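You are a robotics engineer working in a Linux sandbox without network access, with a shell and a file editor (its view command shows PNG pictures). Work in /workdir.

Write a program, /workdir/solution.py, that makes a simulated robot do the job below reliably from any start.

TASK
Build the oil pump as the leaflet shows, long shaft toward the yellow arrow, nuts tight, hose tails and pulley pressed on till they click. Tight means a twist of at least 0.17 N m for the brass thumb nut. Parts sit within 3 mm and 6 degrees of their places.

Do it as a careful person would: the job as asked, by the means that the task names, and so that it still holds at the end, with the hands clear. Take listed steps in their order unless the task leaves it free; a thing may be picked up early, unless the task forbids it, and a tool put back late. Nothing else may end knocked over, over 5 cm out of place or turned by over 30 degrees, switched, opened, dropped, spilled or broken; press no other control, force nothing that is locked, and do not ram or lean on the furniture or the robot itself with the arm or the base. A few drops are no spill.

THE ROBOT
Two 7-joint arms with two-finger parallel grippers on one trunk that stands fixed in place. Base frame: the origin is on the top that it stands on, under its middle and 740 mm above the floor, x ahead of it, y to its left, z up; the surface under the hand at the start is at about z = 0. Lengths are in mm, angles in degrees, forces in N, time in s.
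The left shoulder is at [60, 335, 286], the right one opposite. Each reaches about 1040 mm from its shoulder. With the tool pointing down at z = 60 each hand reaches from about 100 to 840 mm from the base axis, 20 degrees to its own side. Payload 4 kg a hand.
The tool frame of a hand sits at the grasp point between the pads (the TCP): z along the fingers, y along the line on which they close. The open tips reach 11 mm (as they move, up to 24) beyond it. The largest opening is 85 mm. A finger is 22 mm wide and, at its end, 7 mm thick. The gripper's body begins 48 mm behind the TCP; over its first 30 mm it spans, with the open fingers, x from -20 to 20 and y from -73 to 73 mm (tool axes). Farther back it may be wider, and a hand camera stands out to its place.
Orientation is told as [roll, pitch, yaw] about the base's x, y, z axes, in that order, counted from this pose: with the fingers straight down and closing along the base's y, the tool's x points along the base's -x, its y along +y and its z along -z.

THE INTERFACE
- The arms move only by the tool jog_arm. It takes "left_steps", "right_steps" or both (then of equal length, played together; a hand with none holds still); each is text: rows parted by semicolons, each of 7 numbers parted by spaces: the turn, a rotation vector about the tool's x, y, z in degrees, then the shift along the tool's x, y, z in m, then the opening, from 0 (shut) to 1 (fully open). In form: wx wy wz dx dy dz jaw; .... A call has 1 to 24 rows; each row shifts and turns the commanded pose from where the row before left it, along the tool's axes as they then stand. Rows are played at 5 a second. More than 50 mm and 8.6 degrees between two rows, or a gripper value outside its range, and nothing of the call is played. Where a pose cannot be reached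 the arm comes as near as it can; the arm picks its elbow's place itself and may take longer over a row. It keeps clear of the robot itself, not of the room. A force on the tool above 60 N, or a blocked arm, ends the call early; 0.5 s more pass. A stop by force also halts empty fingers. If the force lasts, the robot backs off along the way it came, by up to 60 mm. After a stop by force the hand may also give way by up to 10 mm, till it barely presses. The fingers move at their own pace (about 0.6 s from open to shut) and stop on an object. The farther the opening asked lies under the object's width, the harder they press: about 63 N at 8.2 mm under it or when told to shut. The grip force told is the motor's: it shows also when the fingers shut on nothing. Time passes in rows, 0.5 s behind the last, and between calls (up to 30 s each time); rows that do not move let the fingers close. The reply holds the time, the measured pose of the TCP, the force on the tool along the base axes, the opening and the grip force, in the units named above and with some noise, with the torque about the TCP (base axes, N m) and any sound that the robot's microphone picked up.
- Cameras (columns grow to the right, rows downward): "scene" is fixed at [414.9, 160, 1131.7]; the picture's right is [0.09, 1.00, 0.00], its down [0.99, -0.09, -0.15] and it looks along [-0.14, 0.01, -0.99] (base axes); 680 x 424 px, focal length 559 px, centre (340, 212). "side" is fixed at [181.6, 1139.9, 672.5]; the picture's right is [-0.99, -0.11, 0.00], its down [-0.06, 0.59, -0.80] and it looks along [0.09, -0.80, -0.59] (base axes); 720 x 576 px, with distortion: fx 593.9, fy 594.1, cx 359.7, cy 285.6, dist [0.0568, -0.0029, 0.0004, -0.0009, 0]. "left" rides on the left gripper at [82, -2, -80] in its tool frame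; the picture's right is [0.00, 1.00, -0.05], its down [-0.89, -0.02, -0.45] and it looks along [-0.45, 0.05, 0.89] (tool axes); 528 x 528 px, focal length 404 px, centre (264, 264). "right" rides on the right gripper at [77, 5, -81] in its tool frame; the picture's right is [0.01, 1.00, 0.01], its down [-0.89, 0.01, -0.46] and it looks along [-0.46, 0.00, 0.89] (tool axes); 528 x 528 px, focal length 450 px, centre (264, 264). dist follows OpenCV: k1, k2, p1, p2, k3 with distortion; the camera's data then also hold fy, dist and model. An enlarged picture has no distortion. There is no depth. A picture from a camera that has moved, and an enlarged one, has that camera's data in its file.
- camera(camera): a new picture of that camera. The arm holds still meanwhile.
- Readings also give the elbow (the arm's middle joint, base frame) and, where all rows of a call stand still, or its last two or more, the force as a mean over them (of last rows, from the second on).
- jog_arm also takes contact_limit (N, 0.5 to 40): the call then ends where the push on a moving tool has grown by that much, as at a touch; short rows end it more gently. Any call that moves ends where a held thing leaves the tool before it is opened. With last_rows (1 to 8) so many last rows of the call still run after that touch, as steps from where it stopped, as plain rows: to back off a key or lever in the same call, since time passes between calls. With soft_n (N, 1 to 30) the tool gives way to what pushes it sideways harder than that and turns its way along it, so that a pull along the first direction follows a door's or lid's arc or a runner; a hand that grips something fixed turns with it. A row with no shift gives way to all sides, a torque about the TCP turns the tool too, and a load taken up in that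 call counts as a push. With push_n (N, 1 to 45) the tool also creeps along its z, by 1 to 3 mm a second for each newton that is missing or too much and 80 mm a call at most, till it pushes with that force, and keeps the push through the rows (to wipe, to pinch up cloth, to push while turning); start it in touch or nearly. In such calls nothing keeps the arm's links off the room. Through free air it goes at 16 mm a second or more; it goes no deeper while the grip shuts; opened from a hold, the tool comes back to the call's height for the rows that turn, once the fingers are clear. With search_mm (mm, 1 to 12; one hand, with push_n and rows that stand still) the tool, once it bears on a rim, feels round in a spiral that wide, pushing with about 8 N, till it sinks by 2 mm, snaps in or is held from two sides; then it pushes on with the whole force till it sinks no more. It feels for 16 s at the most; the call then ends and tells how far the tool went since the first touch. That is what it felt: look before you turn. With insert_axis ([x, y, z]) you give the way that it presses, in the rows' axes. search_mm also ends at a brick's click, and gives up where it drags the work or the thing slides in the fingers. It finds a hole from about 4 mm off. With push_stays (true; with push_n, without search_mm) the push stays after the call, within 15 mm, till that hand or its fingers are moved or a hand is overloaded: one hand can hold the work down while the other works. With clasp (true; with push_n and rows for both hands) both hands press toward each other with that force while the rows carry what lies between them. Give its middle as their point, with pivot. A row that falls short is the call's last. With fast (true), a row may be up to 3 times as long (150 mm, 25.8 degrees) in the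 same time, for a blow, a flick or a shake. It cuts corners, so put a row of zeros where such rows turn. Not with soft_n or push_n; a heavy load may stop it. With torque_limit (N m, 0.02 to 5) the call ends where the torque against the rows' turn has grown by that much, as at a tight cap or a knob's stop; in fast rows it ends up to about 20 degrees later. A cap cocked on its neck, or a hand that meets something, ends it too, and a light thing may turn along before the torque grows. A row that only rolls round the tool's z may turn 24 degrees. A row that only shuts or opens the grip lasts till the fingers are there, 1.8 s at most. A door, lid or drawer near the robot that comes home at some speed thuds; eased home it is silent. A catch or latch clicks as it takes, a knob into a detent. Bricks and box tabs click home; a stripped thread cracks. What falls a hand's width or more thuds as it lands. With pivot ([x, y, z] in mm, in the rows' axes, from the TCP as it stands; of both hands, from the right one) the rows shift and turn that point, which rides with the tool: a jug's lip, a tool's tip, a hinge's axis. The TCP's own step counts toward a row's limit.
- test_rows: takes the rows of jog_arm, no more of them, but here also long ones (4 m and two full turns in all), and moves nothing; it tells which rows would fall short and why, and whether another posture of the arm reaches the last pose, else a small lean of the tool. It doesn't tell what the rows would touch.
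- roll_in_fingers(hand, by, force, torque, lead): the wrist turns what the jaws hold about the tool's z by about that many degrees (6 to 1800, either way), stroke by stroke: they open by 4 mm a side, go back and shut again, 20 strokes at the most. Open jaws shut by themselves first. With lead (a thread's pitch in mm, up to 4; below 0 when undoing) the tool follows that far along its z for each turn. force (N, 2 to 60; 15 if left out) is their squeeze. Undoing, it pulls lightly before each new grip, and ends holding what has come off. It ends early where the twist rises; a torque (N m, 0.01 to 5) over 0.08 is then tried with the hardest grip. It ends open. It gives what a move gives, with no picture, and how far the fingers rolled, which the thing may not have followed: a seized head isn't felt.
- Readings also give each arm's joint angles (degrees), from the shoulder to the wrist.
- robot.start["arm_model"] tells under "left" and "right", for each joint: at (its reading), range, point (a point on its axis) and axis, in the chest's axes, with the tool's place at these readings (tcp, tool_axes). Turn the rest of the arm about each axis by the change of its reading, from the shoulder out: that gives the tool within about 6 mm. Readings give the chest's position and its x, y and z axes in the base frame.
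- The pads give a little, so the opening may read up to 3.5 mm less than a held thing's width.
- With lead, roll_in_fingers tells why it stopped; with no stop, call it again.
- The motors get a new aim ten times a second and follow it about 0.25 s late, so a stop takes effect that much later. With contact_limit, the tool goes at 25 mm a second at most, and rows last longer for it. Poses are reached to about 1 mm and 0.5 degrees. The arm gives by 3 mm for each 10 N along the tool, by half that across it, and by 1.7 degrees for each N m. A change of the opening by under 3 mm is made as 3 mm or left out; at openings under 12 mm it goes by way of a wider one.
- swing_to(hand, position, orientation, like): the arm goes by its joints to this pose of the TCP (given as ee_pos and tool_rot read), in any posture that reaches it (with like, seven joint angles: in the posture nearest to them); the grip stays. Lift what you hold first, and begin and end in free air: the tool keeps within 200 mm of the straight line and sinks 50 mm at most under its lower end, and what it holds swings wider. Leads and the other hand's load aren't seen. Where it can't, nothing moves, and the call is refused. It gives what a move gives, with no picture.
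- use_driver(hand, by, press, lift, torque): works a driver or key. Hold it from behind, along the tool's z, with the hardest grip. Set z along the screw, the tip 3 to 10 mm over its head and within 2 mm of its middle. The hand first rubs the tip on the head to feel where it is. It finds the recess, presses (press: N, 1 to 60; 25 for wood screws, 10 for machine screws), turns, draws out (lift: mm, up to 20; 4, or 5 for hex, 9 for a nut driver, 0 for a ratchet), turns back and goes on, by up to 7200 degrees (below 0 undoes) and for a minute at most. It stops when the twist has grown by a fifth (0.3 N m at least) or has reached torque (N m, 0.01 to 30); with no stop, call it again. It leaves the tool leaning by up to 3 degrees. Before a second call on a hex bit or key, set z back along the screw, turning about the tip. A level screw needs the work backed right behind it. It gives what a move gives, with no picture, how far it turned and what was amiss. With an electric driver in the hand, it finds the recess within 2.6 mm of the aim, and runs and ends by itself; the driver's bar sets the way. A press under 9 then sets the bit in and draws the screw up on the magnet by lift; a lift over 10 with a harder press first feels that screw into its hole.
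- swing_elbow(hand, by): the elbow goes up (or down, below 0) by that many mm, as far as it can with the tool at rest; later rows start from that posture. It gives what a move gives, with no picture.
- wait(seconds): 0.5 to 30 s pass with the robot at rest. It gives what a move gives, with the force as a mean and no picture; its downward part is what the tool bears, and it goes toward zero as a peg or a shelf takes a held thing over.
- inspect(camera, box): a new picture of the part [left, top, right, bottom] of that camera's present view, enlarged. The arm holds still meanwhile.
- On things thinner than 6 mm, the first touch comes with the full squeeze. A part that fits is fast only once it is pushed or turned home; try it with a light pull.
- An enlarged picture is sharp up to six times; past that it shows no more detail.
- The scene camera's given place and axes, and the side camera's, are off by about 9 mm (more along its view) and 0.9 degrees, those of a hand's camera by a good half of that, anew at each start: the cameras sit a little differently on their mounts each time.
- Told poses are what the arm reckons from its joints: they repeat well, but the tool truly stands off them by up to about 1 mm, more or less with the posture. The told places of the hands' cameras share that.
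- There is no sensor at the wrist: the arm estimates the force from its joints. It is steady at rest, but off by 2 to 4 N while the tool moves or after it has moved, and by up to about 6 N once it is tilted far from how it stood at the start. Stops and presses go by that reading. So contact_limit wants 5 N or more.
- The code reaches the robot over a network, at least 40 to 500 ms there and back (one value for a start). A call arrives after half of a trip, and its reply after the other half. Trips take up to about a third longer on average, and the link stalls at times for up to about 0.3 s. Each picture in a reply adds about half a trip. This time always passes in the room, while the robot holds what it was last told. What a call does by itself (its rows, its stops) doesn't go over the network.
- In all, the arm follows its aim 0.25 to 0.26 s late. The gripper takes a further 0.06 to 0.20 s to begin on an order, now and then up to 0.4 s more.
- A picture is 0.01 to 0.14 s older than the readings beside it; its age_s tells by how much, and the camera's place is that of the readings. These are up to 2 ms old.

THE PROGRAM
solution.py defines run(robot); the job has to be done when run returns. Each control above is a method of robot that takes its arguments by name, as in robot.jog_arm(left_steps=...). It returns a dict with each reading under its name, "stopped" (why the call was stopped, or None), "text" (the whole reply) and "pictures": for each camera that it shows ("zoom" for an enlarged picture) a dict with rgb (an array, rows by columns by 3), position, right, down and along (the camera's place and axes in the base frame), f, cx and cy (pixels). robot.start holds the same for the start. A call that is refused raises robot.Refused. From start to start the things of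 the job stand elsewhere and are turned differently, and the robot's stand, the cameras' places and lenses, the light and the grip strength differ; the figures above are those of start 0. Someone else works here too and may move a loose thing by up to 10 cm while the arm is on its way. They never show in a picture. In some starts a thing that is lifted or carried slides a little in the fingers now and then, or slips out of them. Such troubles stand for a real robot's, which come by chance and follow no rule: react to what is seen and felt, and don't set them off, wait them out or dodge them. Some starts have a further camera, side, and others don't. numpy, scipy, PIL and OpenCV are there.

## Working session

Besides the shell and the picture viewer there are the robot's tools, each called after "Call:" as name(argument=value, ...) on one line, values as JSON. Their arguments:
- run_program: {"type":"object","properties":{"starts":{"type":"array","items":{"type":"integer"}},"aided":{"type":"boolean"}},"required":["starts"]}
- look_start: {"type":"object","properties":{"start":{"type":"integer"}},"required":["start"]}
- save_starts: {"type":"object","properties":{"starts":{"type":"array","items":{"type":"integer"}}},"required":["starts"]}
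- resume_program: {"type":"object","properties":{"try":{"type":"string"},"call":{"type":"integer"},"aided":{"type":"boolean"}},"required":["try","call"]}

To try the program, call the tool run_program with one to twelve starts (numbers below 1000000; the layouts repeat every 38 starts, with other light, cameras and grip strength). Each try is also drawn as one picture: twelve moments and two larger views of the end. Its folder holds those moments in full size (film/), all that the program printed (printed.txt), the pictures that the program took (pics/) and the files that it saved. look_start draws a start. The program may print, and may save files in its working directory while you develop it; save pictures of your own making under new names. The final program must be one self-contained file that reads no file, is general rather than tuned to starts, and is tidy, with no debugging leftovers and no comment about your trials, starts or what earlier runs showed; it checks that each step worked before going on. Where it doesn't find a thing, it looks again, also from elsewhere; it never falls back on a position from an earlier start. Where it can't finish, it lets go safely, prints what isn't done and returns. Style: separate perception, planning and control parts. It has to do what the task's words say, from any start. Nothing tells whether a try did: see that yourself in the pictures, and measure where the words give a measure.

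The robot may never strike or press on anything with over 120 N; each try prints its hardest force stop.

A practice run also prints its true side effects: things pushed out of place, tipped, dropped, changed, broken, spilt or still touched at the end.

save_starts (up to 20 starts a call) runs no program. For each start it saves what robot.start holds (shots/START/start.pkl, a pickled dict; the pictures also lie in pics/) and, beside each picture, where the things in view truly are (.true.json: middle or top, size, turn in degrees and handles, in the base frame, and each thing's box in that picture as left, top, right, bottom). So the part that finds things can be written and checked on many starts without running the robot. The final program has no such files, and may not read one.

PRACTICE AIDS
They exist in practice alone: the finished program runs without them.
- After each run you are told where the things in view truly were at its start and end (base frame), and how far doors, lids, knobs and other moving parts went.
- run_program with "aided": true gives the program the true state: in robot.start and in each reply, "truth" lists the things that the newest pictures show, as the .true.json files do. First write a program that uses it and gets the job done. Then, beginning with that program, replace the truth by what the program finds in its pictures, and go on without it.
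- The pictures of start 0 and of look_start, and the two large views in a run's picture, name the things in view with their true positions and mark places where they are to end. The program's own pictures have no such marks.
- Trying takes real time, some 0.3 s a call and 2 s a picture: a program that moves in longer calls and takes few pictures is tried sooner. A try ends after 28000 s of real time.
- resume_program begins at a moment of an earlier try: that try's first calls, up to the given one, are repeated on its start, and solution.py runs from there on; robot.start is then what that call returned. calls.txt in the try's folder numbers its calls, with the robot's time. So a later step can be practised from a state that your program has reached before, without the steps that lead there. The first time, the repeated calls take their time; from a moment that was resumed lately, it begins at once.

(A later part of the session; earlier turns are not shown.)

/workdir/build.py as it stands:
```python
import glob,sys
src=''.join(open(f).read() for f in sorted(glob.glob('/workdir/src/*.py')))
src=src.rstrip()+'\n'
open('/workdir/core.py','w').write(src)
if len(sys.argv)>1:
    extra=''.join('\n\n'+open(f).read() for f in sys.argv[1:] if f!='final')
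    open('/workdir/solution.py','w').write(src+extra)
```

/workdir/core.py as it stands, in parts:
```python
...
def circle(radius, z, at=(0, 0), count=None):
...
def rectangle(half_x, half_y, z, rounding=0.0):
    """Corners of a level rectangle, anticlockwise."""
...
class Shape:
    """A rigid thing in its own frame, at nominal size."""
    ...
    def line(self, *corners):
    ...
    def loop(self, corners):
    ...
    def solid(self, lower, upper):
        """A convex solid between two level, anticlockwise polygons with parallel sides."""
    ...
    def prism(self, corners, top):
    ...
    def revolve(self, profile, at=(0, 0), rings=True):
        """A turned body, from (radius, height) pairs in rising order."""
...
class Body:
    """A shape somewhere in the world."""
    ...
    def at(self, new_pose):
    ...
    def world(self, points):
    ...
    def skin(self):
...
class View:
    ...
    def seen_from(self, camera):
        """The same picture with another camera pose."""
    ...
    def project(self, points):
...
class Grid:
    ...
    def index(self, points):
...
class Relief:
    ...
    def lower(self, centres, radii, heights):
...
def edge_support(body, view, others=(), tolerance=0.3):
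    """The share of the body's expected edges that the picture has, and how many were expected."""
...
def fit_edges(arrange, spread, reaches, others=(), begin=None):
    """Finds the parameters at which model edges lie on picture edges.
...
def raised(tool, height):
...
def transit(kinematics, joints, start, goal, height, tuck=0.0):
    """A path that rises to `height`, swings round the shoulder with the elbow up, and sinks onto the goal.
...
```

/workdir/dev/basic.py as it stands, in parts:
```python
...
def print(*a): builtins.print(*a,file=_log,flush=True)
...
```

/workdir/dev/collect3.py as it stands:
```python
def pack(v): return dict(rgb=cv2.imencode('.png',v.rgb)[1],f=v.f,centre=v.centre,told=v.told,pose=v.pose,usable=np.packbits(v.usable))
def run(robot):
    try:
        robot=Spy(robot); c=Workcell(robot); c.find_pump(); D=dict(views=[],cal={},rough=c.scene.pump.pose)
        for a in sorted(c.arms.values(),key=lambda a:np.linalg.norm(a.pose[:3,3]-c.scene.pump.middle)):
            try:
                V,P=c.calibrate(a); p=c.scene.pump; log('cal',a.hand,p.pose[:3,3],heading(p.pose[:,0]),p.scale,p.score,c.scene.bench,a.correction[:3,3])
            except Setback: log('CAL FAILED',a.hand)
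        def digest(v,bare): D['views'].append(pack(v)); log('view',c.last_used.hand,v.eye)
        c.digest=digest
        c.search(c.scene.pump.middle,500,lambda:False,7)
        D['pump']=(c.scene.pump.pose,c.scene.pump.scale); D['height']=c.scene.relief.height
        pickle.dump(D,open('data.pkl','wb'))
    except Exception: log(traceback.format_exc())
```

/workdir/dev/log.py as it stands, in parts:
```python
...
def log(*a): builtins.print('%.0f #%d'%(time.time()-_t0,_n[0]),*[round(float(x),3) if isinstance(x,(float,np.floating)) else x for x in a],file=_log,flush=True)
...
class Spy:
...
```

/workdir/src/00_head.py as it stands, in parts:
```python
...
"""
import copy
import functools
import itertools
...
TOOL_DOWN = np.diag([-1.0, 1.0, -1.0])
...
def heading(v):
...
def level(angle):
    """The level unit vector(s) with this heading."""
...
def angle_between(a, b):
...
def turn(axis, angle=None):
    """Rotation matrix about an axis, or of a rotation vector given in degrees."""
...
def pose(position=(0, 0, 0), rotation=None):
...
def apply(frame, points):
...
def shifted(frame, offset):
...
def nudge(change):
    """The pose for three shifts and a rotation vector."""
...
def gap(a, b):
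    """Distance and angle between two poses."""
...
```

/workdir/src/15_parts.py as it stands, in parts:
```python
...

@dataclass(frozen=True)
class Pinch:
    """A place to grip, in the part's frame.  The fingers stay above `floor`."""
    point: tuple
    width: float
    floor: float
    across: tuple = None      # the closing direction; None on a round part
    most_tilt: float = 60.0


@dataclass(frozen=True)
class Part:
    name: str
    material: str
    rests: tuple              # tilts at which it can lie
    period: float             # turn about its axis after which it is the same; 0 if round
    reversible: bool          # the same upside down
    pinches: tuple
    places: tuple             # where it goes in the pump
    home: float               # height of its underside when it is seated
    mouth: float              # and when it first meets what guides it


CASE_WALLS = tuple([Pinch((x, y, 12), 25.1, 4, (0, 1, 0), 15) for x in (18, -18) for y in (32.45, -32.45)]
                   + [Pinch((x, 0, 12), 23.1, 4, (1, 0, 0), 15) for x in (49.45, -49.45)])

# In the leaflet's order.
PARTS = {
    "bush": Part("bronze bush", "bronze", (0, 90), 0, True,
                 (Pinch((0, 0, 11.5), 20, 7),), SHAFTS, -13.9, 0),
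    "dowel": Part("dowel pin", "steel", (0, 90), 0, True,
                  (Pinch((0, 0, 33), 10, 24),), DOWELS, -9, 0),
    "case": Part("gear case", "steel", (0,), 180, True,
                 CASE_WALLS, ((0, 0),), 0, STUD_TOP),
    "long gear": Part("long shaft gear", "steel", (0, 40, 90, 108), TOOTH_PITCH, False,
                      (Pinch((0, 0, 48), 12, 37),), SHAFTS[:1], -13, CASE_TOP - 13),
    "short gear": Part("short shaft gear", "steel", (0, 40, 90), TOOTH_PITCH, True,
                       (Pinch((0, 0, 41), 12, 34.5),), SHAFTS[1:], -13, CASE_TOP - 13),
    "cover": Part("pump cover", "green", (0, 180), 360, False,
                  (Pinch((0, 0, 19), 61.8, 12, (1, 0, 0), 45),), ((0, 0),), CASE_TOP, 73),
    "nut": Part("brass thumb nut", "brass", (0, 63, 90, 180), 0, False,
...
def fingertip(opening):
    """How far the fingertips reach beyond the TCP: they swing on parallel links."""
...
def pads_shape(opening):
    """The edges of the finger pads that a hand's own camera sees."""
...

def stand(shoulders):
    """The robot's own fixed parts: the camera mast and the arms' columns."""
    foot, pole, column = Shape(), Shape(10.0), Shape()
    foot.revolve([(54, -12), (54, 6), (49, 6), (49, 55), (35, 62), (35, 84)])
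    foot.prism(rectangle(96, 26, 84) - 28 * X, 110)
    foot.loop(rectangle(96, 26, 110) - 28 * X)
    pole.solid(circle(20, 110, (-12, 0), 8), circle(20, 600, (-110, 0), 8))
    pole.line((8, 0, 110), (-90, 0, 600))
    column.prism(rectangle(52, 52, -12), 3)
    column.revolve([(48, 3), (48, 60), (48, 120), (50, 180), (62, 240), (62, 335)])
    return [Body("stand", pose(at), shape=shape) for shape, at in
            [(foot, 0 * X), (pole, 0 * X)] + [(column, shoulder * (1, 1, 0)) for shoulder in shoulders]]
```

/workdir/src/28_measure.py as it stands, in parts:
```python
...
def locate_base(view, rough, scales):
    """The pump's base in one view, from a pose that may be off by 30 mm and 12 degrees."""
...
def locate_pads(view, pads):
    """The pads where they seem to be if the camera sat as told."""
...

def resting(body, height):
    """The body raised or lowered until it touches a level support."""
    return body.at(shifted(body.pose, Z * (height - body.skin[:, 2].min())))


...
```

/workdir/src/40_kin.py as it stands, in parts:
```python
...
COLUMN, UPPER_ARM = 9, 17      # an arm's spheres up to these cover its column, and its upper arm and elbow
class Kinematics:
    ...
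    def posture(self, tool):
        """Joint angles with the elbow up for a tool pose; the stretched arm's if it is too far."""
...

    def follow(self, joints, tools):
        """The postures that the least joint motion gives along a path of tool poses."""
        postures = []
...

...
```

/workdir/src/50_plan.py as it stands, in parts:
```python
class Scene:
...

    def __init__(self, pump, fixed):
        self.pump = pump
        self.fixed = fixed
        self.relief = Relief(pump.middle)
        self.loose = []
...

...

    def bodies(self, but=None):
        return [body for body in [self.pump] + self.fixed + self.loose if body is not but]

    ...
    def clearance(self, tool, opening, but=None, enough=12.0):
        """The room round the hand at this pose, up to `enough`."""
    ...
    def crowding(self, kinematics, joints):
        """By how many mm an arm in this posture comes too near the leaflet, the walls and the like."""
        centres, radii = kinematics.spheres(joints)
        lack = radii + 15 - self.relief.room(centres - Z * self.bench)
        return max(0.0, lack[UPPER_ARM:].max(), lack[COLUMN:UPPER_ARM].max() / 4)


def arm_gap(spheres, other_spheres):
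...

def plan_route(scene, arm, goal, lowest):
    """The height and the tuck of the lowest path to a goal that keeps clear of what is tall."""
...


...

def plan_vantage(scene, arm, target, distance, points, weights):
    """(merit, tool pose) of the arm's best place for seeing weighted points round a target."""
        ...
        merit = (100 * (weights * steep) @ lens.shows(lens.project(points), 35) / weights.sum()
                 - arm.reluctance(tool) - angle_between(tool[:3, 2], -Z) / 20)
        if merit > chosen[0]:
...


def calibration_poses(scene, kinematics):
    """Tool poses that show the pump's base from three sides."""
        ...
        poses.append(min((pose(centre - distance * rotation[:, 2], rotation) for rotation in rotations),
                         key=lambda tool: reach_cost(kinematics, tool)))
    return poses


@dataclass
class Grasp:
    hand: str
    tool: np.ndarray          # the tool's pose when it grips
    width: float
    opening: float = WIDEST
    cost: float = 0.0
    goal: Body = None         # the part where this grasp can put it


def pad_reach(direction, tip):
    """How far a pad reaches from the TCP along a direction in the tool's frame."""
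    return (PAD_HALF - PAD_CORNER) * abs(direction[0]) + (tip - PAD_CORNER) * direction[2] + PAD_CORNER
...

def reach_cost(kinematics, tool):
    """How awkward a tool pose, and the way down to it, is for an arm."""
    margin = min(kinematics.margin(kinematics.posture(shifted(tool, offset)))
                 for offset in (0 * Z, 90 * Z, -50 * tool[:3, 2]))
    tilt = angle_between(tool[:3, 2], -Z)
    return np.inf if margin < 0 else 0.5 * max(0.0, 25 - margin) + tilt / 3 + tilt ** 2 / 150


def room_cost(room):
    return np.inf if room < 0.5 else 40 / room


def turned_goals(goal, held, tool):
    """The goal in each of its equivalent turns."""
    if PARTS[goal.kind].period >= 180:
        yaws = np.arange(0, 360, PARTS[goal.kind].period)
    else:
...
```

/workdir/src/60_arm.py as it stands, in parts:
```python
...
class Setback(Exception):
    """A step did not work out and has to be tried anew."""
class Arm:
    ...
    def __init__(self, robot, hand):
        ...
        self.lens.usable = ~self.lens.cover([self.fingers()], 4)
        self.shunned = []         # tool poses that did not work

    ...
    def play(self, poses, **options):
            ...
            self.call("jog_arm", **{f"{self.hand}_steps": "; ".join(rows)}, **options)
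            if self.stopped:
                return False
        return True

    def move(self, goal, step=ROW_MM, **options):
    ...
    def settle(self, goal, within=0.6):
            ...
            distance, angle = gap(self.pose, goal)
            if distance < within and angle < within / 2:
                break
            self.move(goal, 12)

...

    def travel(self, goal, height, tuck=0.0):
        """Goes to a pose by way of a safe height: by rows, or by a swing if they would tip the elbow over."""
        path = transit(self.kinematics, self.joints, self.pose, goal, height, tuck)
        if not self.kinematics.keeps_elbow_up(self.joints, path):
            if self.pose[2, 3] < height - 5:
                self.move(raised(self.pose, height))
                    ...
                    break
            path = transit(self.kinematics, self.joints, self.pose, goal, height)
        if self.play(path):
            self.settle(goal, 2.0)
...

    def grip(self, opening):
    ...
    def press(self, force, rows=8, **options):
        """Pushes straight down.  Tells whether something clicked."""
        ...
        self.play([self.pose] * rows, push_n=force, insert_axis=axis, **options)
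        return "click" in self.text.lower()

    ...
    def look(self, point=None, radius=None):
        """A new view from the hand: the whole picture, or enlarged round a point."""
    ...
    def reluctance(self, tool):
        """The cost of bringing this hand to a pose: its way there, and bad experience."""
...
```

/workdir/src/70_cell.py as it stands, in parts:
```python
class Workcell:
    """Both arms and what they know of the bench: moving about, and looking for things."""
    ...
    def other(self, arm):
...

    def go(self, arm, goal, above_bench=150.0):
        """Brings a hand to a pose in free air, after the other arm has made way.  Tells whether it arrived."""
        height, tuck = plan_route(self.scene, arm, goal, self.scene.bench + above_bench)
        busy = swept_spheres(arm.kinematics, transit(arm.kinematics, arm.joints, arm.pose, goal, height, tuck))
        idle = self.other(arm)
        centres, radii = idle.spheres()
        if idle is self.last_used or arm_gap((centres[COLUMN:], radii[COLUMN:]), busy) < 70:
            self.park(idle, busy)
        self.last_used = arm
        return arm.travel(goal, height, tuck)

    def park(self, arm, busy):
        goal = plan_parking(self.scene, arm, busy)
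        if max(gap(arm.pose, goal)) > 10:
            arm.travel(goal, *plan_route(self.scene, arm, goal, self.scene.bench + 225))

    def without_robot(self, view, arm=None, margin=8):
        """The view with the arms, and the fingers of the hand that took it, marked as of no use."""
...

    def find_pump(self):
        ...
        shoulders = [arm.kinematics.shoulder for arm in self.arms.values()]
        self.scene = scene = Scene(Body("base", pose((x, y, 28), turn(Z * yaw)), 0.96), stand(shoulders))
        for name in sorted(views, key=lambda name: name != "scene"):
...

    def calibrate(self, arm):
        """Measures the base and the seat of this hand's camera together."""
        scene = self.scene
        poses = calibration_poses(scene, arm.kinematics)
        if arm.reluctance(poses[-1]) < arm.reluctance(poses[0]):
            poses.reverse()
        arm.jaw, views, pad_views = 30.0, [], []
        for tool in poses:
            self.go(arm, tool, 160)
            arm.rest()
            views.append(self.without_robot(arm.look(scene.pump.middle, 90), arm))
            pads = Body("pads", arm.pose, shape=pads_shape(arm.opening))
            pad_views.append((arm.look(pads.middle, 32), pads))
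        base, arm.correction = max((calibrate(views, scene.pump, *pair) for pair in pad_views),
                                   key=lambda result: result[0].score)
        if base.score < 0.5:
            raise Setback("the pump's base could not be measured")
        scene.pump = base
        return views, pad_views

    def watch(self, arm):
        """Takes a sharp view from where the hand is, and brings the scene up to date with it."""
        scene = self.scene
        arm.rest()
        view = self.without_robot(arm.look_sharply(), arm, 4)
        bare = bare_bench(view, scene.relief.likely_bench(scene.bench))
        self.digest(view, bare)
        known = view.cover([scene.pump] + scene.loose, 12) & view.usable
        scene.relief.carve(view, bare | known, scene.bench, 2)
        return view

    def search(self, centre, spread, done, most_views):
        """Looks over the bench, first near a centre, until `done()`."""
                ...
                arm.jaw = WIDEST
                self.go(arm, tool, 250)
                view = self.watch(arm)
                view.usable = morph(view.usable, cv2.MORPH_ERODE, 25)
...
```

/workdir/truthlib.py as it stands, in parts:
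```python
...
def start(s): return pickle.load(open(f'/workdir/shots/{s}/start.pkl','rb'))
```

View /workdir/v/a.png

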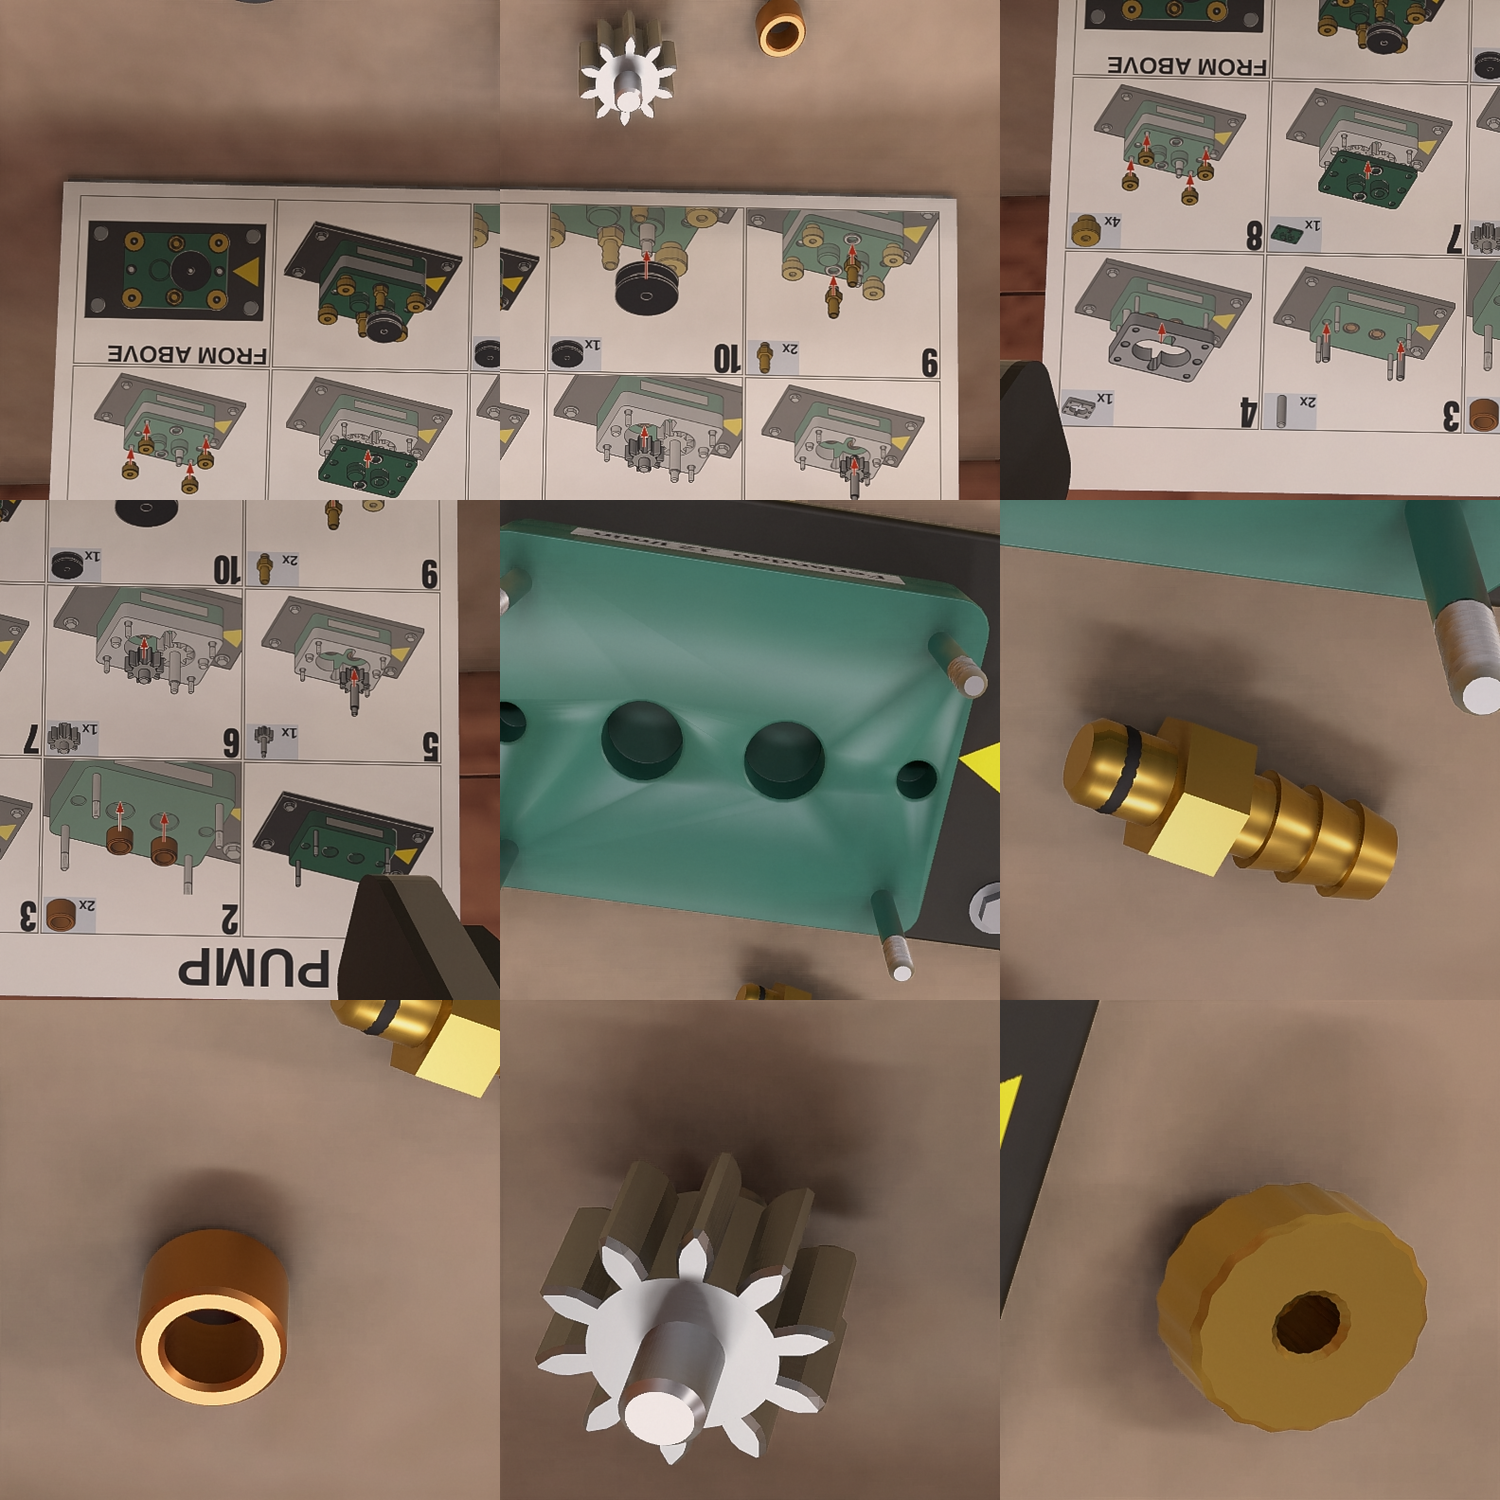

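```bash
cd /workdir && python3 - <<'EOF'
import re
def sub(f,a,b,n=1):
    s=open(f).read(); assert a in s,(f,a); open(f,'w').write(s.replace(a,b,n))
open('ed.py','w').write('''def sub(f,a,b):
    f='/workdir/'+f; s=open(f).read(); assert s.count(a)==1,(f,s.count(a),a); open(f,'w').write(s.replace(a,b))
def between(f,a,z,b):
    f='/workdir/'+f; s=open(f).read(); assert s.count(a)==1,(f,s.count(a),a); i=s.index(a); j=s.index(z,i+1) if z else len(s); open(f,'w').write(s[:i]+b+s[j:])
''')
from ed import sub,between
sub('src/15_parts.py','DOWELS, -9, 0)','DOWELS, -14, 0)')
sub('src/15_parts.py','circle(20, 600, (-110, 0), 8))\n    pole.line((8, 0, 110), (-90, 0, 600))','circle(20, 850, (-160, 0), 8))\n    pole.line((8, 0, 110), (-140, 0, 850))')
sub('src/40_kin.py','''    def follow(self''','''    def trespass(self, tool):
        """How near the hand and the forearm come to the axis of the other arm's column."""
        wrist = apply(tool, (0, 0, -self.hand))
        points = np.vstack([np.linspace(self.shoulder, wrist, 9), apply(tool, [(40, 0, -100), (0, 0, -45)])])
        return np.linalg.norm((points - self.shoulder * (1, -1, 1))[:, :2], axis=1).min()

    def follow(self''')
between('src/50_plan.py','def reach_cost','def room_cost','''def reach_cost(kinematics, tool):
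    """How awkward a tool pose, and the way down to it, is for an arm."""
    margin = min(kinematics.margin(kinematics.posture(shifted(tool, offset)))
                 for offset in (0 * Z, 90 * Z, -50 * tool[:3, 2]))
    if margin < 0:
        return np.inf
    tilt = angle_between(tool[:3, 2], -Z)
    return 0.5 * max(0.0, 25 - margin) + tilt / 3 + tilt ** 2 / 150 + trespass_cost(kinematics, tool)


def trespass_cost(kinematics, tool):
    distance = kinematics.trespass(tool)
    return np.inf if distance < 150 else max(0.0, 300 - distance) / 10


''')
sub('src/50_plan.py','''        lack = radii + 15 - self.relief.room(centres - Z * self.bench)
''','''        room = [self.relief.room(centres - Z * self.bench)] + [body.distance(centres) for body in self.mast]
        lack = radii + 15 - np.min(room, axis=0)
''')
sub('src/50_plan.py','''    def __init__(self, pump, fixed):
        self.pump = pump
        self.fixed = fixed
''','''    def __init__(self, pump, shoulders):
        self.pump = pump
        self.mast = mast()
        self.fixed = self.mast + [column(shoulder) for shoulder in shoulders]
''')
sub('src/50_plan.py','''    def bodies(self, but=None):''','''    def anchor(self, frame):
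        """Puts the pump at this pose, and what lies on the bench at the height that goes with it."""
        for body in self.loose:
            body.pose = shifted(body.pose, Z * (frame[2, 3] - self.pump.pose[2, 3]))
        self.pump = self.pump.at(frame)

    def bodies(self, but=None):''')
between('src/15_parts.py','def stand(shoulders)',None,'''def mast():
    """The foot and the pole of the robot's camera mast."""
    foot, pole = Shape(), Shape(10.0)
    foot.revolve([(54, -12), (54, 6), (49, 6), (49, 55), (35, 62), (35, 84)])
    foot.prism(rectangle(96, 26, 84) - 28 * X, 110)
    foot.loop(rectangle(96, 26, 110) - 28 * X)
    pole.solid(circle(20, 110, (-12, 0), 8), circle(20, 850, (-160, 0), 8))
    pole.line((8, 0, 110), (-140, 0, 850))
    return [Body("robot", pose(), shape=shape) for shape in (foot, pole)]


def column(shoulder):
    """The part of an arm that stands still."""
    shape = Shape()
    shape.prism(rectangle(52, 52, -12), 3)
    shape.revolve([(48, 3), (48, 60), (48, 120), (50, 180), (62, 240), (62, 335)])
    return Body("robot", pose(shoulder * (1, 1, 0)), shape=shape)


''')
between('src/50_plan.py','def plan_route','def plan_vantage','''@dataclass
class Route:
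    goal: np.ndarray
    height: float
    tuck: float
    spheres: tuple            # what the arm sweeps on the way
    cost: float


def plan_route(scene, arm, goal, lowest):
    """The lowest route to a goal that keeps clear of what is tall."""
    chosen = None
    for rise, tuck in itertools.product(range(0, 301, 75), (0.0, 0.5, 0.9)):
        cost = rise / 15 + 8 * tuck
        if chosen is None or cost < chosen.cost and (rise == 0 or lowest + rise < 480):
            path = transit(arm.kinematics, arm.joints, arm.pose, goal, lowest + rise, tuck)
            postures = [arm.kinematics.posture(tool) for tool in path]
            cost += sum(scene.crowding(arm.kinematics, joints) ** 2 for joints in postures) / 60
            cost += sum(max(0.0, 170 - arm.kinematics.trespass(tool)) ** 2 for tool in path) / 60
            if chosen is None or cost < chosen.cost:
                chosen = Route(goal, lowest + rise, tuck, swept_spheres(arm.kinematics, postures), cost)
    return chosen


def swept_spheres(kinematics, postures):
    spheres = [kinematics.spheres(joints) for joints in postures]
    return (np.vstack([centres[COLUMN:] for centres, _ in spheres]),
            np.concatenate([radii[COLUMN:] for _, radii in spheres]))


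def plan_parking(scene, arm, busy):
    """A route for an idle arm to a place that is clear of the room, of the pump and of the spheres `busy`."""
    kinematics, options = arm.kinematics, []
    for azimuth, radius, spin in itertools.product(range(-135, 136, 15), (290, 380), (-80, 0, 80)):
        place = kinematics.shoulder * (1, 1, 0) + level(azimuth) * radius + Z * 370
        tool = pose(place, turn(Z * (azimuth + 180 + spin)) @ TOOL_DOWN)
        joints = kinematics.posture(tool)
        room = arm_gap(swept_spheres(kinematics, [joints]), busy)
        away = np.linalg.norm((place - scene.pump.middle)[:2])
        options.append((3 * scene.crowding(kinematics, joints) + 6 * max(0.0, 60 - room) - 0.15 * min(room, 250)
                        - 0.05 * min(away, 400) - 0.03 * min(kinematics.trespass(tool), 800)
                        + abs(joints - arm.joints).max() / 15, tool))
    return plan_route(scene, arm, min(options, key=lambda option: option[0])[1], scene.bench + 225)


''')
sub('src/50_plan.py','''                 - arm.reluctance(tool) - angle_between(tool[:3, 2], -Z) / 20)''','''                 - arm.reluctance(tool) - angle_between(tool[:3, 2], -Z) / 20 - trespass_cost(arm.kinematics, tool))''')
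sub('src/50_plan.py','''                         key=lambda tool: reach_cost(kinematics, tool)))
    return poses
''','''                         key=lambda tool: reach_cost(kinematics, tool)
                         + scene.crowding(kinematics, kinematics.posture(tool))))
    return poses


def touch_pose(scene, kinematics, opening):
    """The tool pose at which the fingertips lie on a free spot of the base's top face, or None."""
    azimuth, options = heading(scene.pump.middle - kinematics.shoulder), []
    for y, lean in itertools.product((-24, 24), range(-40, 41, 5)):
        rotation = turn(Z * (azimuth + 180)) @ TOOL_DOWN @ turn(Y * lean)
        tip = rotation[:, 2] * fingertip(opening) * (1, 1, 0) - Z * pad_reach(-rotation[2], fingertip(opening))
        tool = pose(scene.pump.world((0, y, 0)) - tip, rotation)
        options.append((reach_cost(kinematics, tool) + room_cost(scene.clearance(shifted(tool, 8 * Z), opening) - 3), tool))
    cost, tool = min(options, key=lambda option: option[0])
    return tool if np.isfinite(cost) else None
''')
between('src/28_measure.py','def calibrate(','def resting','''def calibrate(views, rough, pads_view, pads, height_doubt):
    """The base, and how the hand's camera really sits, from views round the base and one of the pads."""
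    sightings = [locate_base(view, rough, (0.9, 0.925, 0.95, 0.975, 1.0, 1.03)) for view in views]
    sightings.append(locate_pads(pads_view, pads))
    spread = np.r_[30, 30, height_doubt, 10, 0.04, 5, 5, 5, 0.5, 0.5, 0.5, np.full(3 * len(views), 0.15)]

    def arrange(values):
        base = Body("base", rough.pose @ pose(values[:3], turn(Z * values[3])), rough.scale + values[4])
        correction = nudge(values[5:11])
        pairs = [(base, view.seen_from(shifted(view.told @ correction, wobble)))
                 for view, wobble in zip(views, values[11:].reshape(-1, 3))]
        return pairs + [(pads, pads_view.seen_from(pads_view.told @ correction))]

    def misses(values):
        pixels = [view.project(body.world(seen.shape.edges[::20, :3]))
                  - raw.project(seen.world(seen.shape.edges[::20, :3]))
                  for (body, view), raw, seen in zip(arrange(values), views + [pads_view], sightings) if seen.score > 0.4]
        return np.concatenate([miss.ravel() for miss in pixels] + [values / spread])

    begin = least_squares(misses, 0 * spread, x_scale=spread, loss="soft_l1", max_nfev=60).x
    values = fit_edges(arrange, spread, (1, 0.7, 0.4, 0.3), begin=begin)
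    base = arrange(values)[0][0]
    base.score = min(edge_support(*pair)[0] for pair in arrange(values))
    return base, nudge(values[5:11])


''')
sub('src/60_arm.py','''            if self.stopped:
                return False
        return True''','''            if self.stopped or max(gap(self.pose, b)) > 15:
                return False
        return True''')
sub('src/60_arm.py','''            if distance < within and angle < within / 2:
                break
            self.move(goal, 12)''','''            if distance < within and angle < within / 2 or not self.move(goal, 12):
                break''')
sub('src/60_arm.py','''    def travel(self, goal, height, tuck=0.0):
        """Goes to a pose by way of a safe height: by rows, or by a swing if they would tip the elbow over."""
        path = transit(self.kinematics, self.joints, self.pose, goal, height, tuck)
''','''    def travel(self, route):
        """Follows a route: by rows, or by swings if rows would tip the elbow over.  Tells whether it arrived."""
        goal, height = route.goal, route.height
        path = transit(self.kinematics, self.joints, self.pose, goal, height, route.tuck)
''')
sub('src/60_arm.py','''path = transit(self.kinematics, self.joints, self.pose, goal, height)
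''','''path = transit(self.kinematics, self.joints, self.pose, goal, height,
                           route.tuck * (gap(self.pose, raised(goal, height))[0] > 100))
''')
sub('src/60_arm.py','''return "click" in self.text.lower()''','''return any(sound in self.text.partition("heard")[2] for sound in ("snap", "click"))''')
between('src/70_cell.py','    def go(self','    def without_robot','''    def go(self, arm, goal, above_bench=150.0):
        """Brings a hand to a pose in free air, after the other arm has made way."""
        scene, idle = self.scene, self.other(arm)
        route = plan_route(scene, arm, goal, scene.bench + above_bench)
        if idle is self.last_used or arm_gap(swept_spheres(idle.kinematics, [idle.joints]), route.spheres) < 50:
            retreat = plan_parking(scene, idle, route.spheres)
            if arm_gap(retreat.spheres, swept_spheres(arm.kinematics, [arm.joints])) < 25:
                arm.travel(plan_parking(scene, arm, retreat.spheres))
                route = plan_route(scene, arm, goal, scene.bench + above_bench)
            idle.travel(retreat)
        self.last_used = arm
        if not arm.travel(route):
            arm.shunned.append(goal)
            raise Setback(f"the {arm.hand} hand did not get where it was sent")

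''')
sub('src/70_cell.py','0.96), stand(shoulders))','0.96), shoulders)')
between('src/70_cell.py','    def calibrate(self','    def watch(','''    def calibrate(self, arm):
        """Measures the base, by sight and touch, together with the seat of this hand's camera."""
        scene = self.scene
        left, middle, right = calibration_poses(scene, arm.kinematics)
        arm.jaw, views, pad_views = 30.0, [], []
        for tool in sorted([left, right], key=arm.reluctance) + [middle]:
            self.go(arm, tool, 160)
            arm.grip(arm.jaw)
            views.append(self.without_robot(arm.look(scene.pump.middle, 90), arm))
            pads = Body("pads", arm.pose, shape=pads_shape(arm.opening))
            pad_views.append((arm.look(pads.middle, 32), pads))
        results = [(*calibrate(views, scene.pump, *pair, 15), pair) for pair in pad_views]
        base, correction, pair = max(results, key=lambda result: result[0].score)
        if base.score < 0.5:
            raise Setback("the pump's base could not be measured")
        scene.pump, arm.correction = base, correction
        self.note("sight", arm)
        arm.jaw = 8.0
        tool = touch_pose(scene, arm.kinematics, arm.jaw)
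        if tool is not None:
            self.go(arm, shifted(tool, 60 * Z), 100)
            arm.move(shifted(tool, 7 * Z), 20)
            if not arm.move(shifted(tool, -8 * Z), 1.5, contact_limit=6):
                arm.press(8, 4, push_stays=True)
                felt = base.at(shifted(base.pose, Z * (arm.pose[2, 3] - tool[2, 3])))
                scene.pump, arm.correction = calibrate(views, felt, *pair, 0.01)
            arm.move(shifted(tool, 60 * Z), 20)
        arm.pump_pose = scene.pump.pose
        return views, pad_views

''')
sub('src/60_arm.py','''        self.shunned = []''','''        self.pump_pose = None     # where this arm reckons the pump to be
        self.shunned = []''')
sub('src/70_cell.py','''                self.go(arm, tool, 250)
                view''','''                with contextlib.suppress(Setback):
                    self.go(arm, tool, 250)
                view''')
sub('src/00_head.py','import copy\n','import contextlib\nimport copy\n')
open('dev/collect3.py','w').write('''def pack(v): return dict(rgb=cv2.imencode('.png',v.rgb)[1],f=v.f,centre=v.centre,told=v.told,pose=v.pose,usable=np.packbits(v.usable))
def run(robot):
    try:
        robot=Spy(robot); c=Workcell(robot); c.find_pump(); D=dict(views=[],cal={},rough=c.scene.pump.pose,pumps={})
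        def note(tag,a): p=c.scene.pump; log(tag,a.hand,p.pose[:3,3],heading(p.pose[:,0]),p.scale,p.score,c.scene.bench,a.correction[:3,3])
        c.note=note
        for a in sorted(c.arms.values(),key=lambda a:np.linalg.norm(a.pose[:3,3]-c.scene.pump.middle)):
            try:
                V,P=c.calibrate(a); note('cal',a); D['cal'][a.hand]=([pack(v) for v in V],[(pack(v),b.pose,float(b.shape.skin[:,1].max()-6.6)*2) for v,b in P]); D['pumps'][a.hand]=(c.scene.pump.pose,c.scene.pump.scale)
            except Setback as e: log('CAL FAILED',a.hand,e)
        def digest(v,bare): D['views'].append(dict(pack(v),hand=c.last_used.hand)); log('view',c.last_used.hand,v.eye)
        c.digest=digest
        c.search(c.scene.pump.middle,500,lambda:False,7)
        D['pump']=(c.scene.pump.pose,c.scene.pump.scale); D['height']=c.scene.relief.height
        pickle.dump(D,open('data.pkl','wb'))
    except Exception: log(traceback.format_exc())
''')
EOF
python3 build.py dev/log.py dev/collect3.py && python3 -c "import core"
cat > dev/fake.py <<'EOF'
# kinematic stand-in: exercises planning code offline
import sys; sys.path.insert(0,'/workdir'); sys.path.insert(0,'/workdir/dev')
from tools import *
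from truthlib import *
class R0:
    Refused=KeyError
    def __init__(s,n): s.start=start(n)
if __name__=='__main__':
  for n in range(38):
    t=time.time(); c=Workcell(R0(n))
    try: c.find_pump()
    except AttributeError: print(n,'needs look'); continue
    o=[]
    for a in c.arms.values():
        tp=touch_pose(c.scene,a.kinematics,8.)
        ps=calibration_poses(c.scene,a.kinematics)
        o.append((None if tp is None else round(angle_between(tp[:3,2],-Z)),[(round(float(reach_cost(a.kinematics,p)),0),round(c.scene.crowding(a.kinematics,a.kinematics.posture(p)))) for p in ps]))
    print(n,c.scene.pump.pose[:2,3],o,round(time.time()-t,1))
EOF
python3 dev/fake.py
```

```text
0 [335. 265.] [(0, [(4.0, 0), (2.0, 0), (4.0, 0)]), (0, [(4.0, 0), (6.0, 0), (8.0, 0)])] 2.0
1 [325. 115.] [(0, [(1.0, 0), (0.0, 0), (1.0, 0)]), (0, [(0.0, 0), (0.0, 0), (0.0, 0)])] 1.7
2 [265. -15.] [(0, [(0.0, 0), (0.0, 0), (0.0, 0)]), (0, [(0.0, 0), (0.0, 0), (0.0, 0)])] 1.9
3 [315. 105.] [(0, [(1.0, 0), (0.0, 0), (1.0, 0)]), (0, [(0.0, 0), (0.0, 0), (0.0, 0)])] 1.8
4 [310.  30.] [(0, [(0.0, 0), (0.0, 0), (0.0, 0)]), (0, [(0.0, 0), (0.0, 0), (0.0, 0)])] 1.8
5 [ 420. -235.] [(0, [(3.0, 0), (4.0, 0), (3.0, 0)]), (0, [(0.0, 0), (0.0, 0), (0.0, 0)])] 1.9
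6 [320. 105.] [(0, [(1.0, 0), (0.0, 0), (1.0, 0)]), (0, [(0.0, 0), (0.0, 0), (0.0, 0)])] 1.8
7 [280. -20.] [(0, [(0.0, 0), (0.0, 0), (0.0, 0)]), (0, [(0.0, 0), (0.0, 0), (0.0, 0)])] 1.9
8 [300. -45.] [(0, [(0.0, 0), (0.0, 0), (0.0, 0)]), (0, [(0.0, 0), (0.0, 0), (0.0, 0)])] 1.8
9 [ 285. -100.] [(0, [(1.0, 0), (0.0, 0), (0.0, 0)]), (0, [(2.0, 0), (0.0, 0), (2.0, 0)])] 1.8
10 [275. 250.] [(5, [(8.0, 0), (5.0, 0), (8.0, 0)]), (0, [(8.0, 0), (9.0, 0), (12.0, 0)])] 1.8
11 [320. -40.] [(0, [(0.0, 0), (0.0, 0), (0.0, 0)]), (0, [(0.0, 0), (0.0, 0), (0.0, 0)])] 1.8
12 [320.  85.] [(0, [(0.0, 0), (0.0, 0), (0.0, 0)]), (0, [(0.0, 0), (0.0, 0), (0.0, 0)])] 1.8
13 [ 305. -275.] [(0, [(11.0, 0), (9.0, 0), (7.0, 0)]), (0, [(6.0, 0), (4.0, 0), (6.0, 0)])] 1.7
14 [275. -65.] [(0, [(0.0, 0), (0.0, 0), (0.0, 0)]), (0, [(1.0, 0), (0.0, 0), (1.0, 0)])] 1.9
15 [295.  25.] [(0, [(0.0, 0), (0.0, 0), (0.0, 0)]), (0, [(0.0, 0), (0.0, 0), (0.0, 0)])] 1.8
16 [270. -15.] [(0, [(0.0, 0), (0.0, 0), (0.0, 0)]), (0, [(0.0, 0), (0.0, 0), (0.0, 0)])] 1.8
17 [245.  -5.] [(0, [(0.0, 0), (0.0, 0), (0.0, 0)]), (0, [(0.0, 0), (0.0, 0), (0.0, 0)])] 1.8
18 [475. -60.] [(0, [(0.0, 0), (2.0, 0), (0.0, 0)]), (0, [(0.0, 0), (0.0, 0), (0.0, 0)])] 1.8
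19 [ 325. -225.] [(0, [(6.0, 0), (3.0, 0), (2.0, 0)]), (0, [(4.0, 0), (2.0, 0), (4.0, 0)])] 1.8
20 [320.   0.] [(0, [(0.0, 0), (0.0, 0), (0.0, 0)]), (0, [(0.0, 0), (0.0, 0), (0.0, 0)])] 1.7
21 [315. 110.] [(0, [(1.0, 0), (0.0, 0), (1.0, 0)]), (0, [(0.0, 0), (0.0, 0), (0.0, 0)])] 1.8
22 [300. -60.] [(0, [(0.0, 0), (0.0, 0), (0.0, 0)]), (0, [(0.0, 0), (0.0, 0), (0.0, 0)])] 1.8
23 [320. -90.] [(0, [(0.0, 0), (0.0, 0), (0.0, 0)]), (0, [(0.0, 0), (0.0, 0), (0.0, 0)])] 1.8
24 [280.  65.] [(0, [(1.0, 0), (0.0, 0), (1.0, 0)]), (0, [(0.0, 0), (0.0, 0), (0.0, 0)])] 1.9
25 [280.  60.] [(0, [(0.0, 0), (0.0, 0), (0.0, 0)]), (0, [(0.0, 0), (0.0, 0), (0.0, 0)])] 1.8
26 [285.  35.] [(0, [(0.0, 0), (0.0, 0), (0.0, 0)]), (0, [(0.0, 0), (0.0, 0), (0.0, 0)])] 1.7
27 [310. -35.] [(0, [(0.0, 0), (0.0, 0), (0.0, 0)]), (0, [(0.0, 0), (0.0, 0), (0.0, 0)])] 2.0
28 [300. -80.] [(0, [(0.0, 0), (0.0, 0), (0.0, 0)]), (0, [(0.0, 0), (0.0, 0), (0.0, 0)])] 1.7
29 [315. -50.] [(0, [(0.0, 0), (0.0, 0), (0.0, 0)]), (0, [(0.0, 0), (0.0, 0), (0.0, 0)])] 1.8
30 [310.   5.] [(0, [(0.0, 0), (0.0, 0), (0.0, 0)]), (0, [(0.0, 0), (0.0, 0), (0.0, 0)])] 1.7
31 [ 275. -225.] [(0, [(10.0, 0), (8.0, 0), (6.0, 0)]), (0, [(7.0, 0), (4.0, 0), (7.0, 0)])] 1.9
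32 [290. -65.] [(0, [(0.0, 0), (0.0, 0), (0.0, 0)]), (0, [(0.0, 0), (0.0, 0), (0.0, 0)])] 1.8
33 [310. -90.] [(0, [(0.0, 0), (0.0, 0), (0.0, 0)]), (0, [(0.0, 0), (0.0, 0), (0.0, 0)])] 1.8
34 [525. -15.] [(0, [(0.0, 0), (2.0, 0), (0.0, 0)]), (0, [(0.0, 0), (1.0, 0), (0.0, 0)])] 1.9
35 [325.  80.] [(0, [(0.0, 0), (0.0, 0), (0.0, 0)]), (0, [(0.0, 0), (0.0, 0), (0.0, 0)])] 1.7
36 [310.  10.] [(0, [(0.0, 0), (0.0, 0), (0.0, 0)]), (0, [(0.0, 0), (0.0, 0), (0.0, 0)])] 1.8
37 [265.  40.] [(0, [(0.0, 0), (0.0, 0), (0.0, 0)]), (0, [(0.0, 0), (0.0, 0), (0.0, 0)])] 1.7
```

```bash
cd /workdir && python3 build.py dev/log.py dev/collect3.py && python3 -c "import ast;ast.parse(open('solution.py').read())" && tail -20 solution.py | cut -c1-150 && ls runs
```

```text
            return r
        return g


def pack(v): return dict(rgb=cv2.imencode('.png',v.rgb)[1],f=v.f,centre=v.centre,told=v.told,pose=v.pose,usable=np.packbits(v.usable))
def run(robot):
    try:
        robot=Spy(robot); c=Workcell(robot); c.find_pump(); D=dict(views=[],cal={},rough=c.scene.pump.pose,pumps={})
        def note(tag,a): p=c.scene.pump; log(tag,a.hand,p.pose[:3,3],heading(p.pose[:,0]),p.scale,p.score,c.scene.bench,a.correction[:3,3])
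        c.note=note
        for a in sorted(c.arms.values(),key=lambda a:np.linalg.norm(a.pose[:3,3]-c.scene.pump.middle)):
            try:
                V,P=c.calibrate(a); note('cal',a); D['cal'][a.hand]=([pack(v) for v in V],[(pack(v),b.pose,float(b.shape.skin[:,1].max()-6.6)*2) for v
            except Setback as e: log('CAL FAILED',a.hand,e)
        def digest(v,bare): D['views'].append(dict(pack(v),hand=c.last_used.hand)); log('view',c.last_used.hand,v.eye)
        c.digest=digest
        c.search(c.scene.pump.middle,500,lambda:False,7)
        D['pump']=(c.scene.pump.pose,c.scene.pump.scale); D['height']=c.scene.relief.height
        pickle.dump(D,open('data.pkl','wb'))
    except Exception: log(traceback.format_exc())
003_start0
004_start0
005_start0
006_start24
006_start3
006_start34
007_start0
008_start0
009_start0
009_start10
010_start18
010_start36
```

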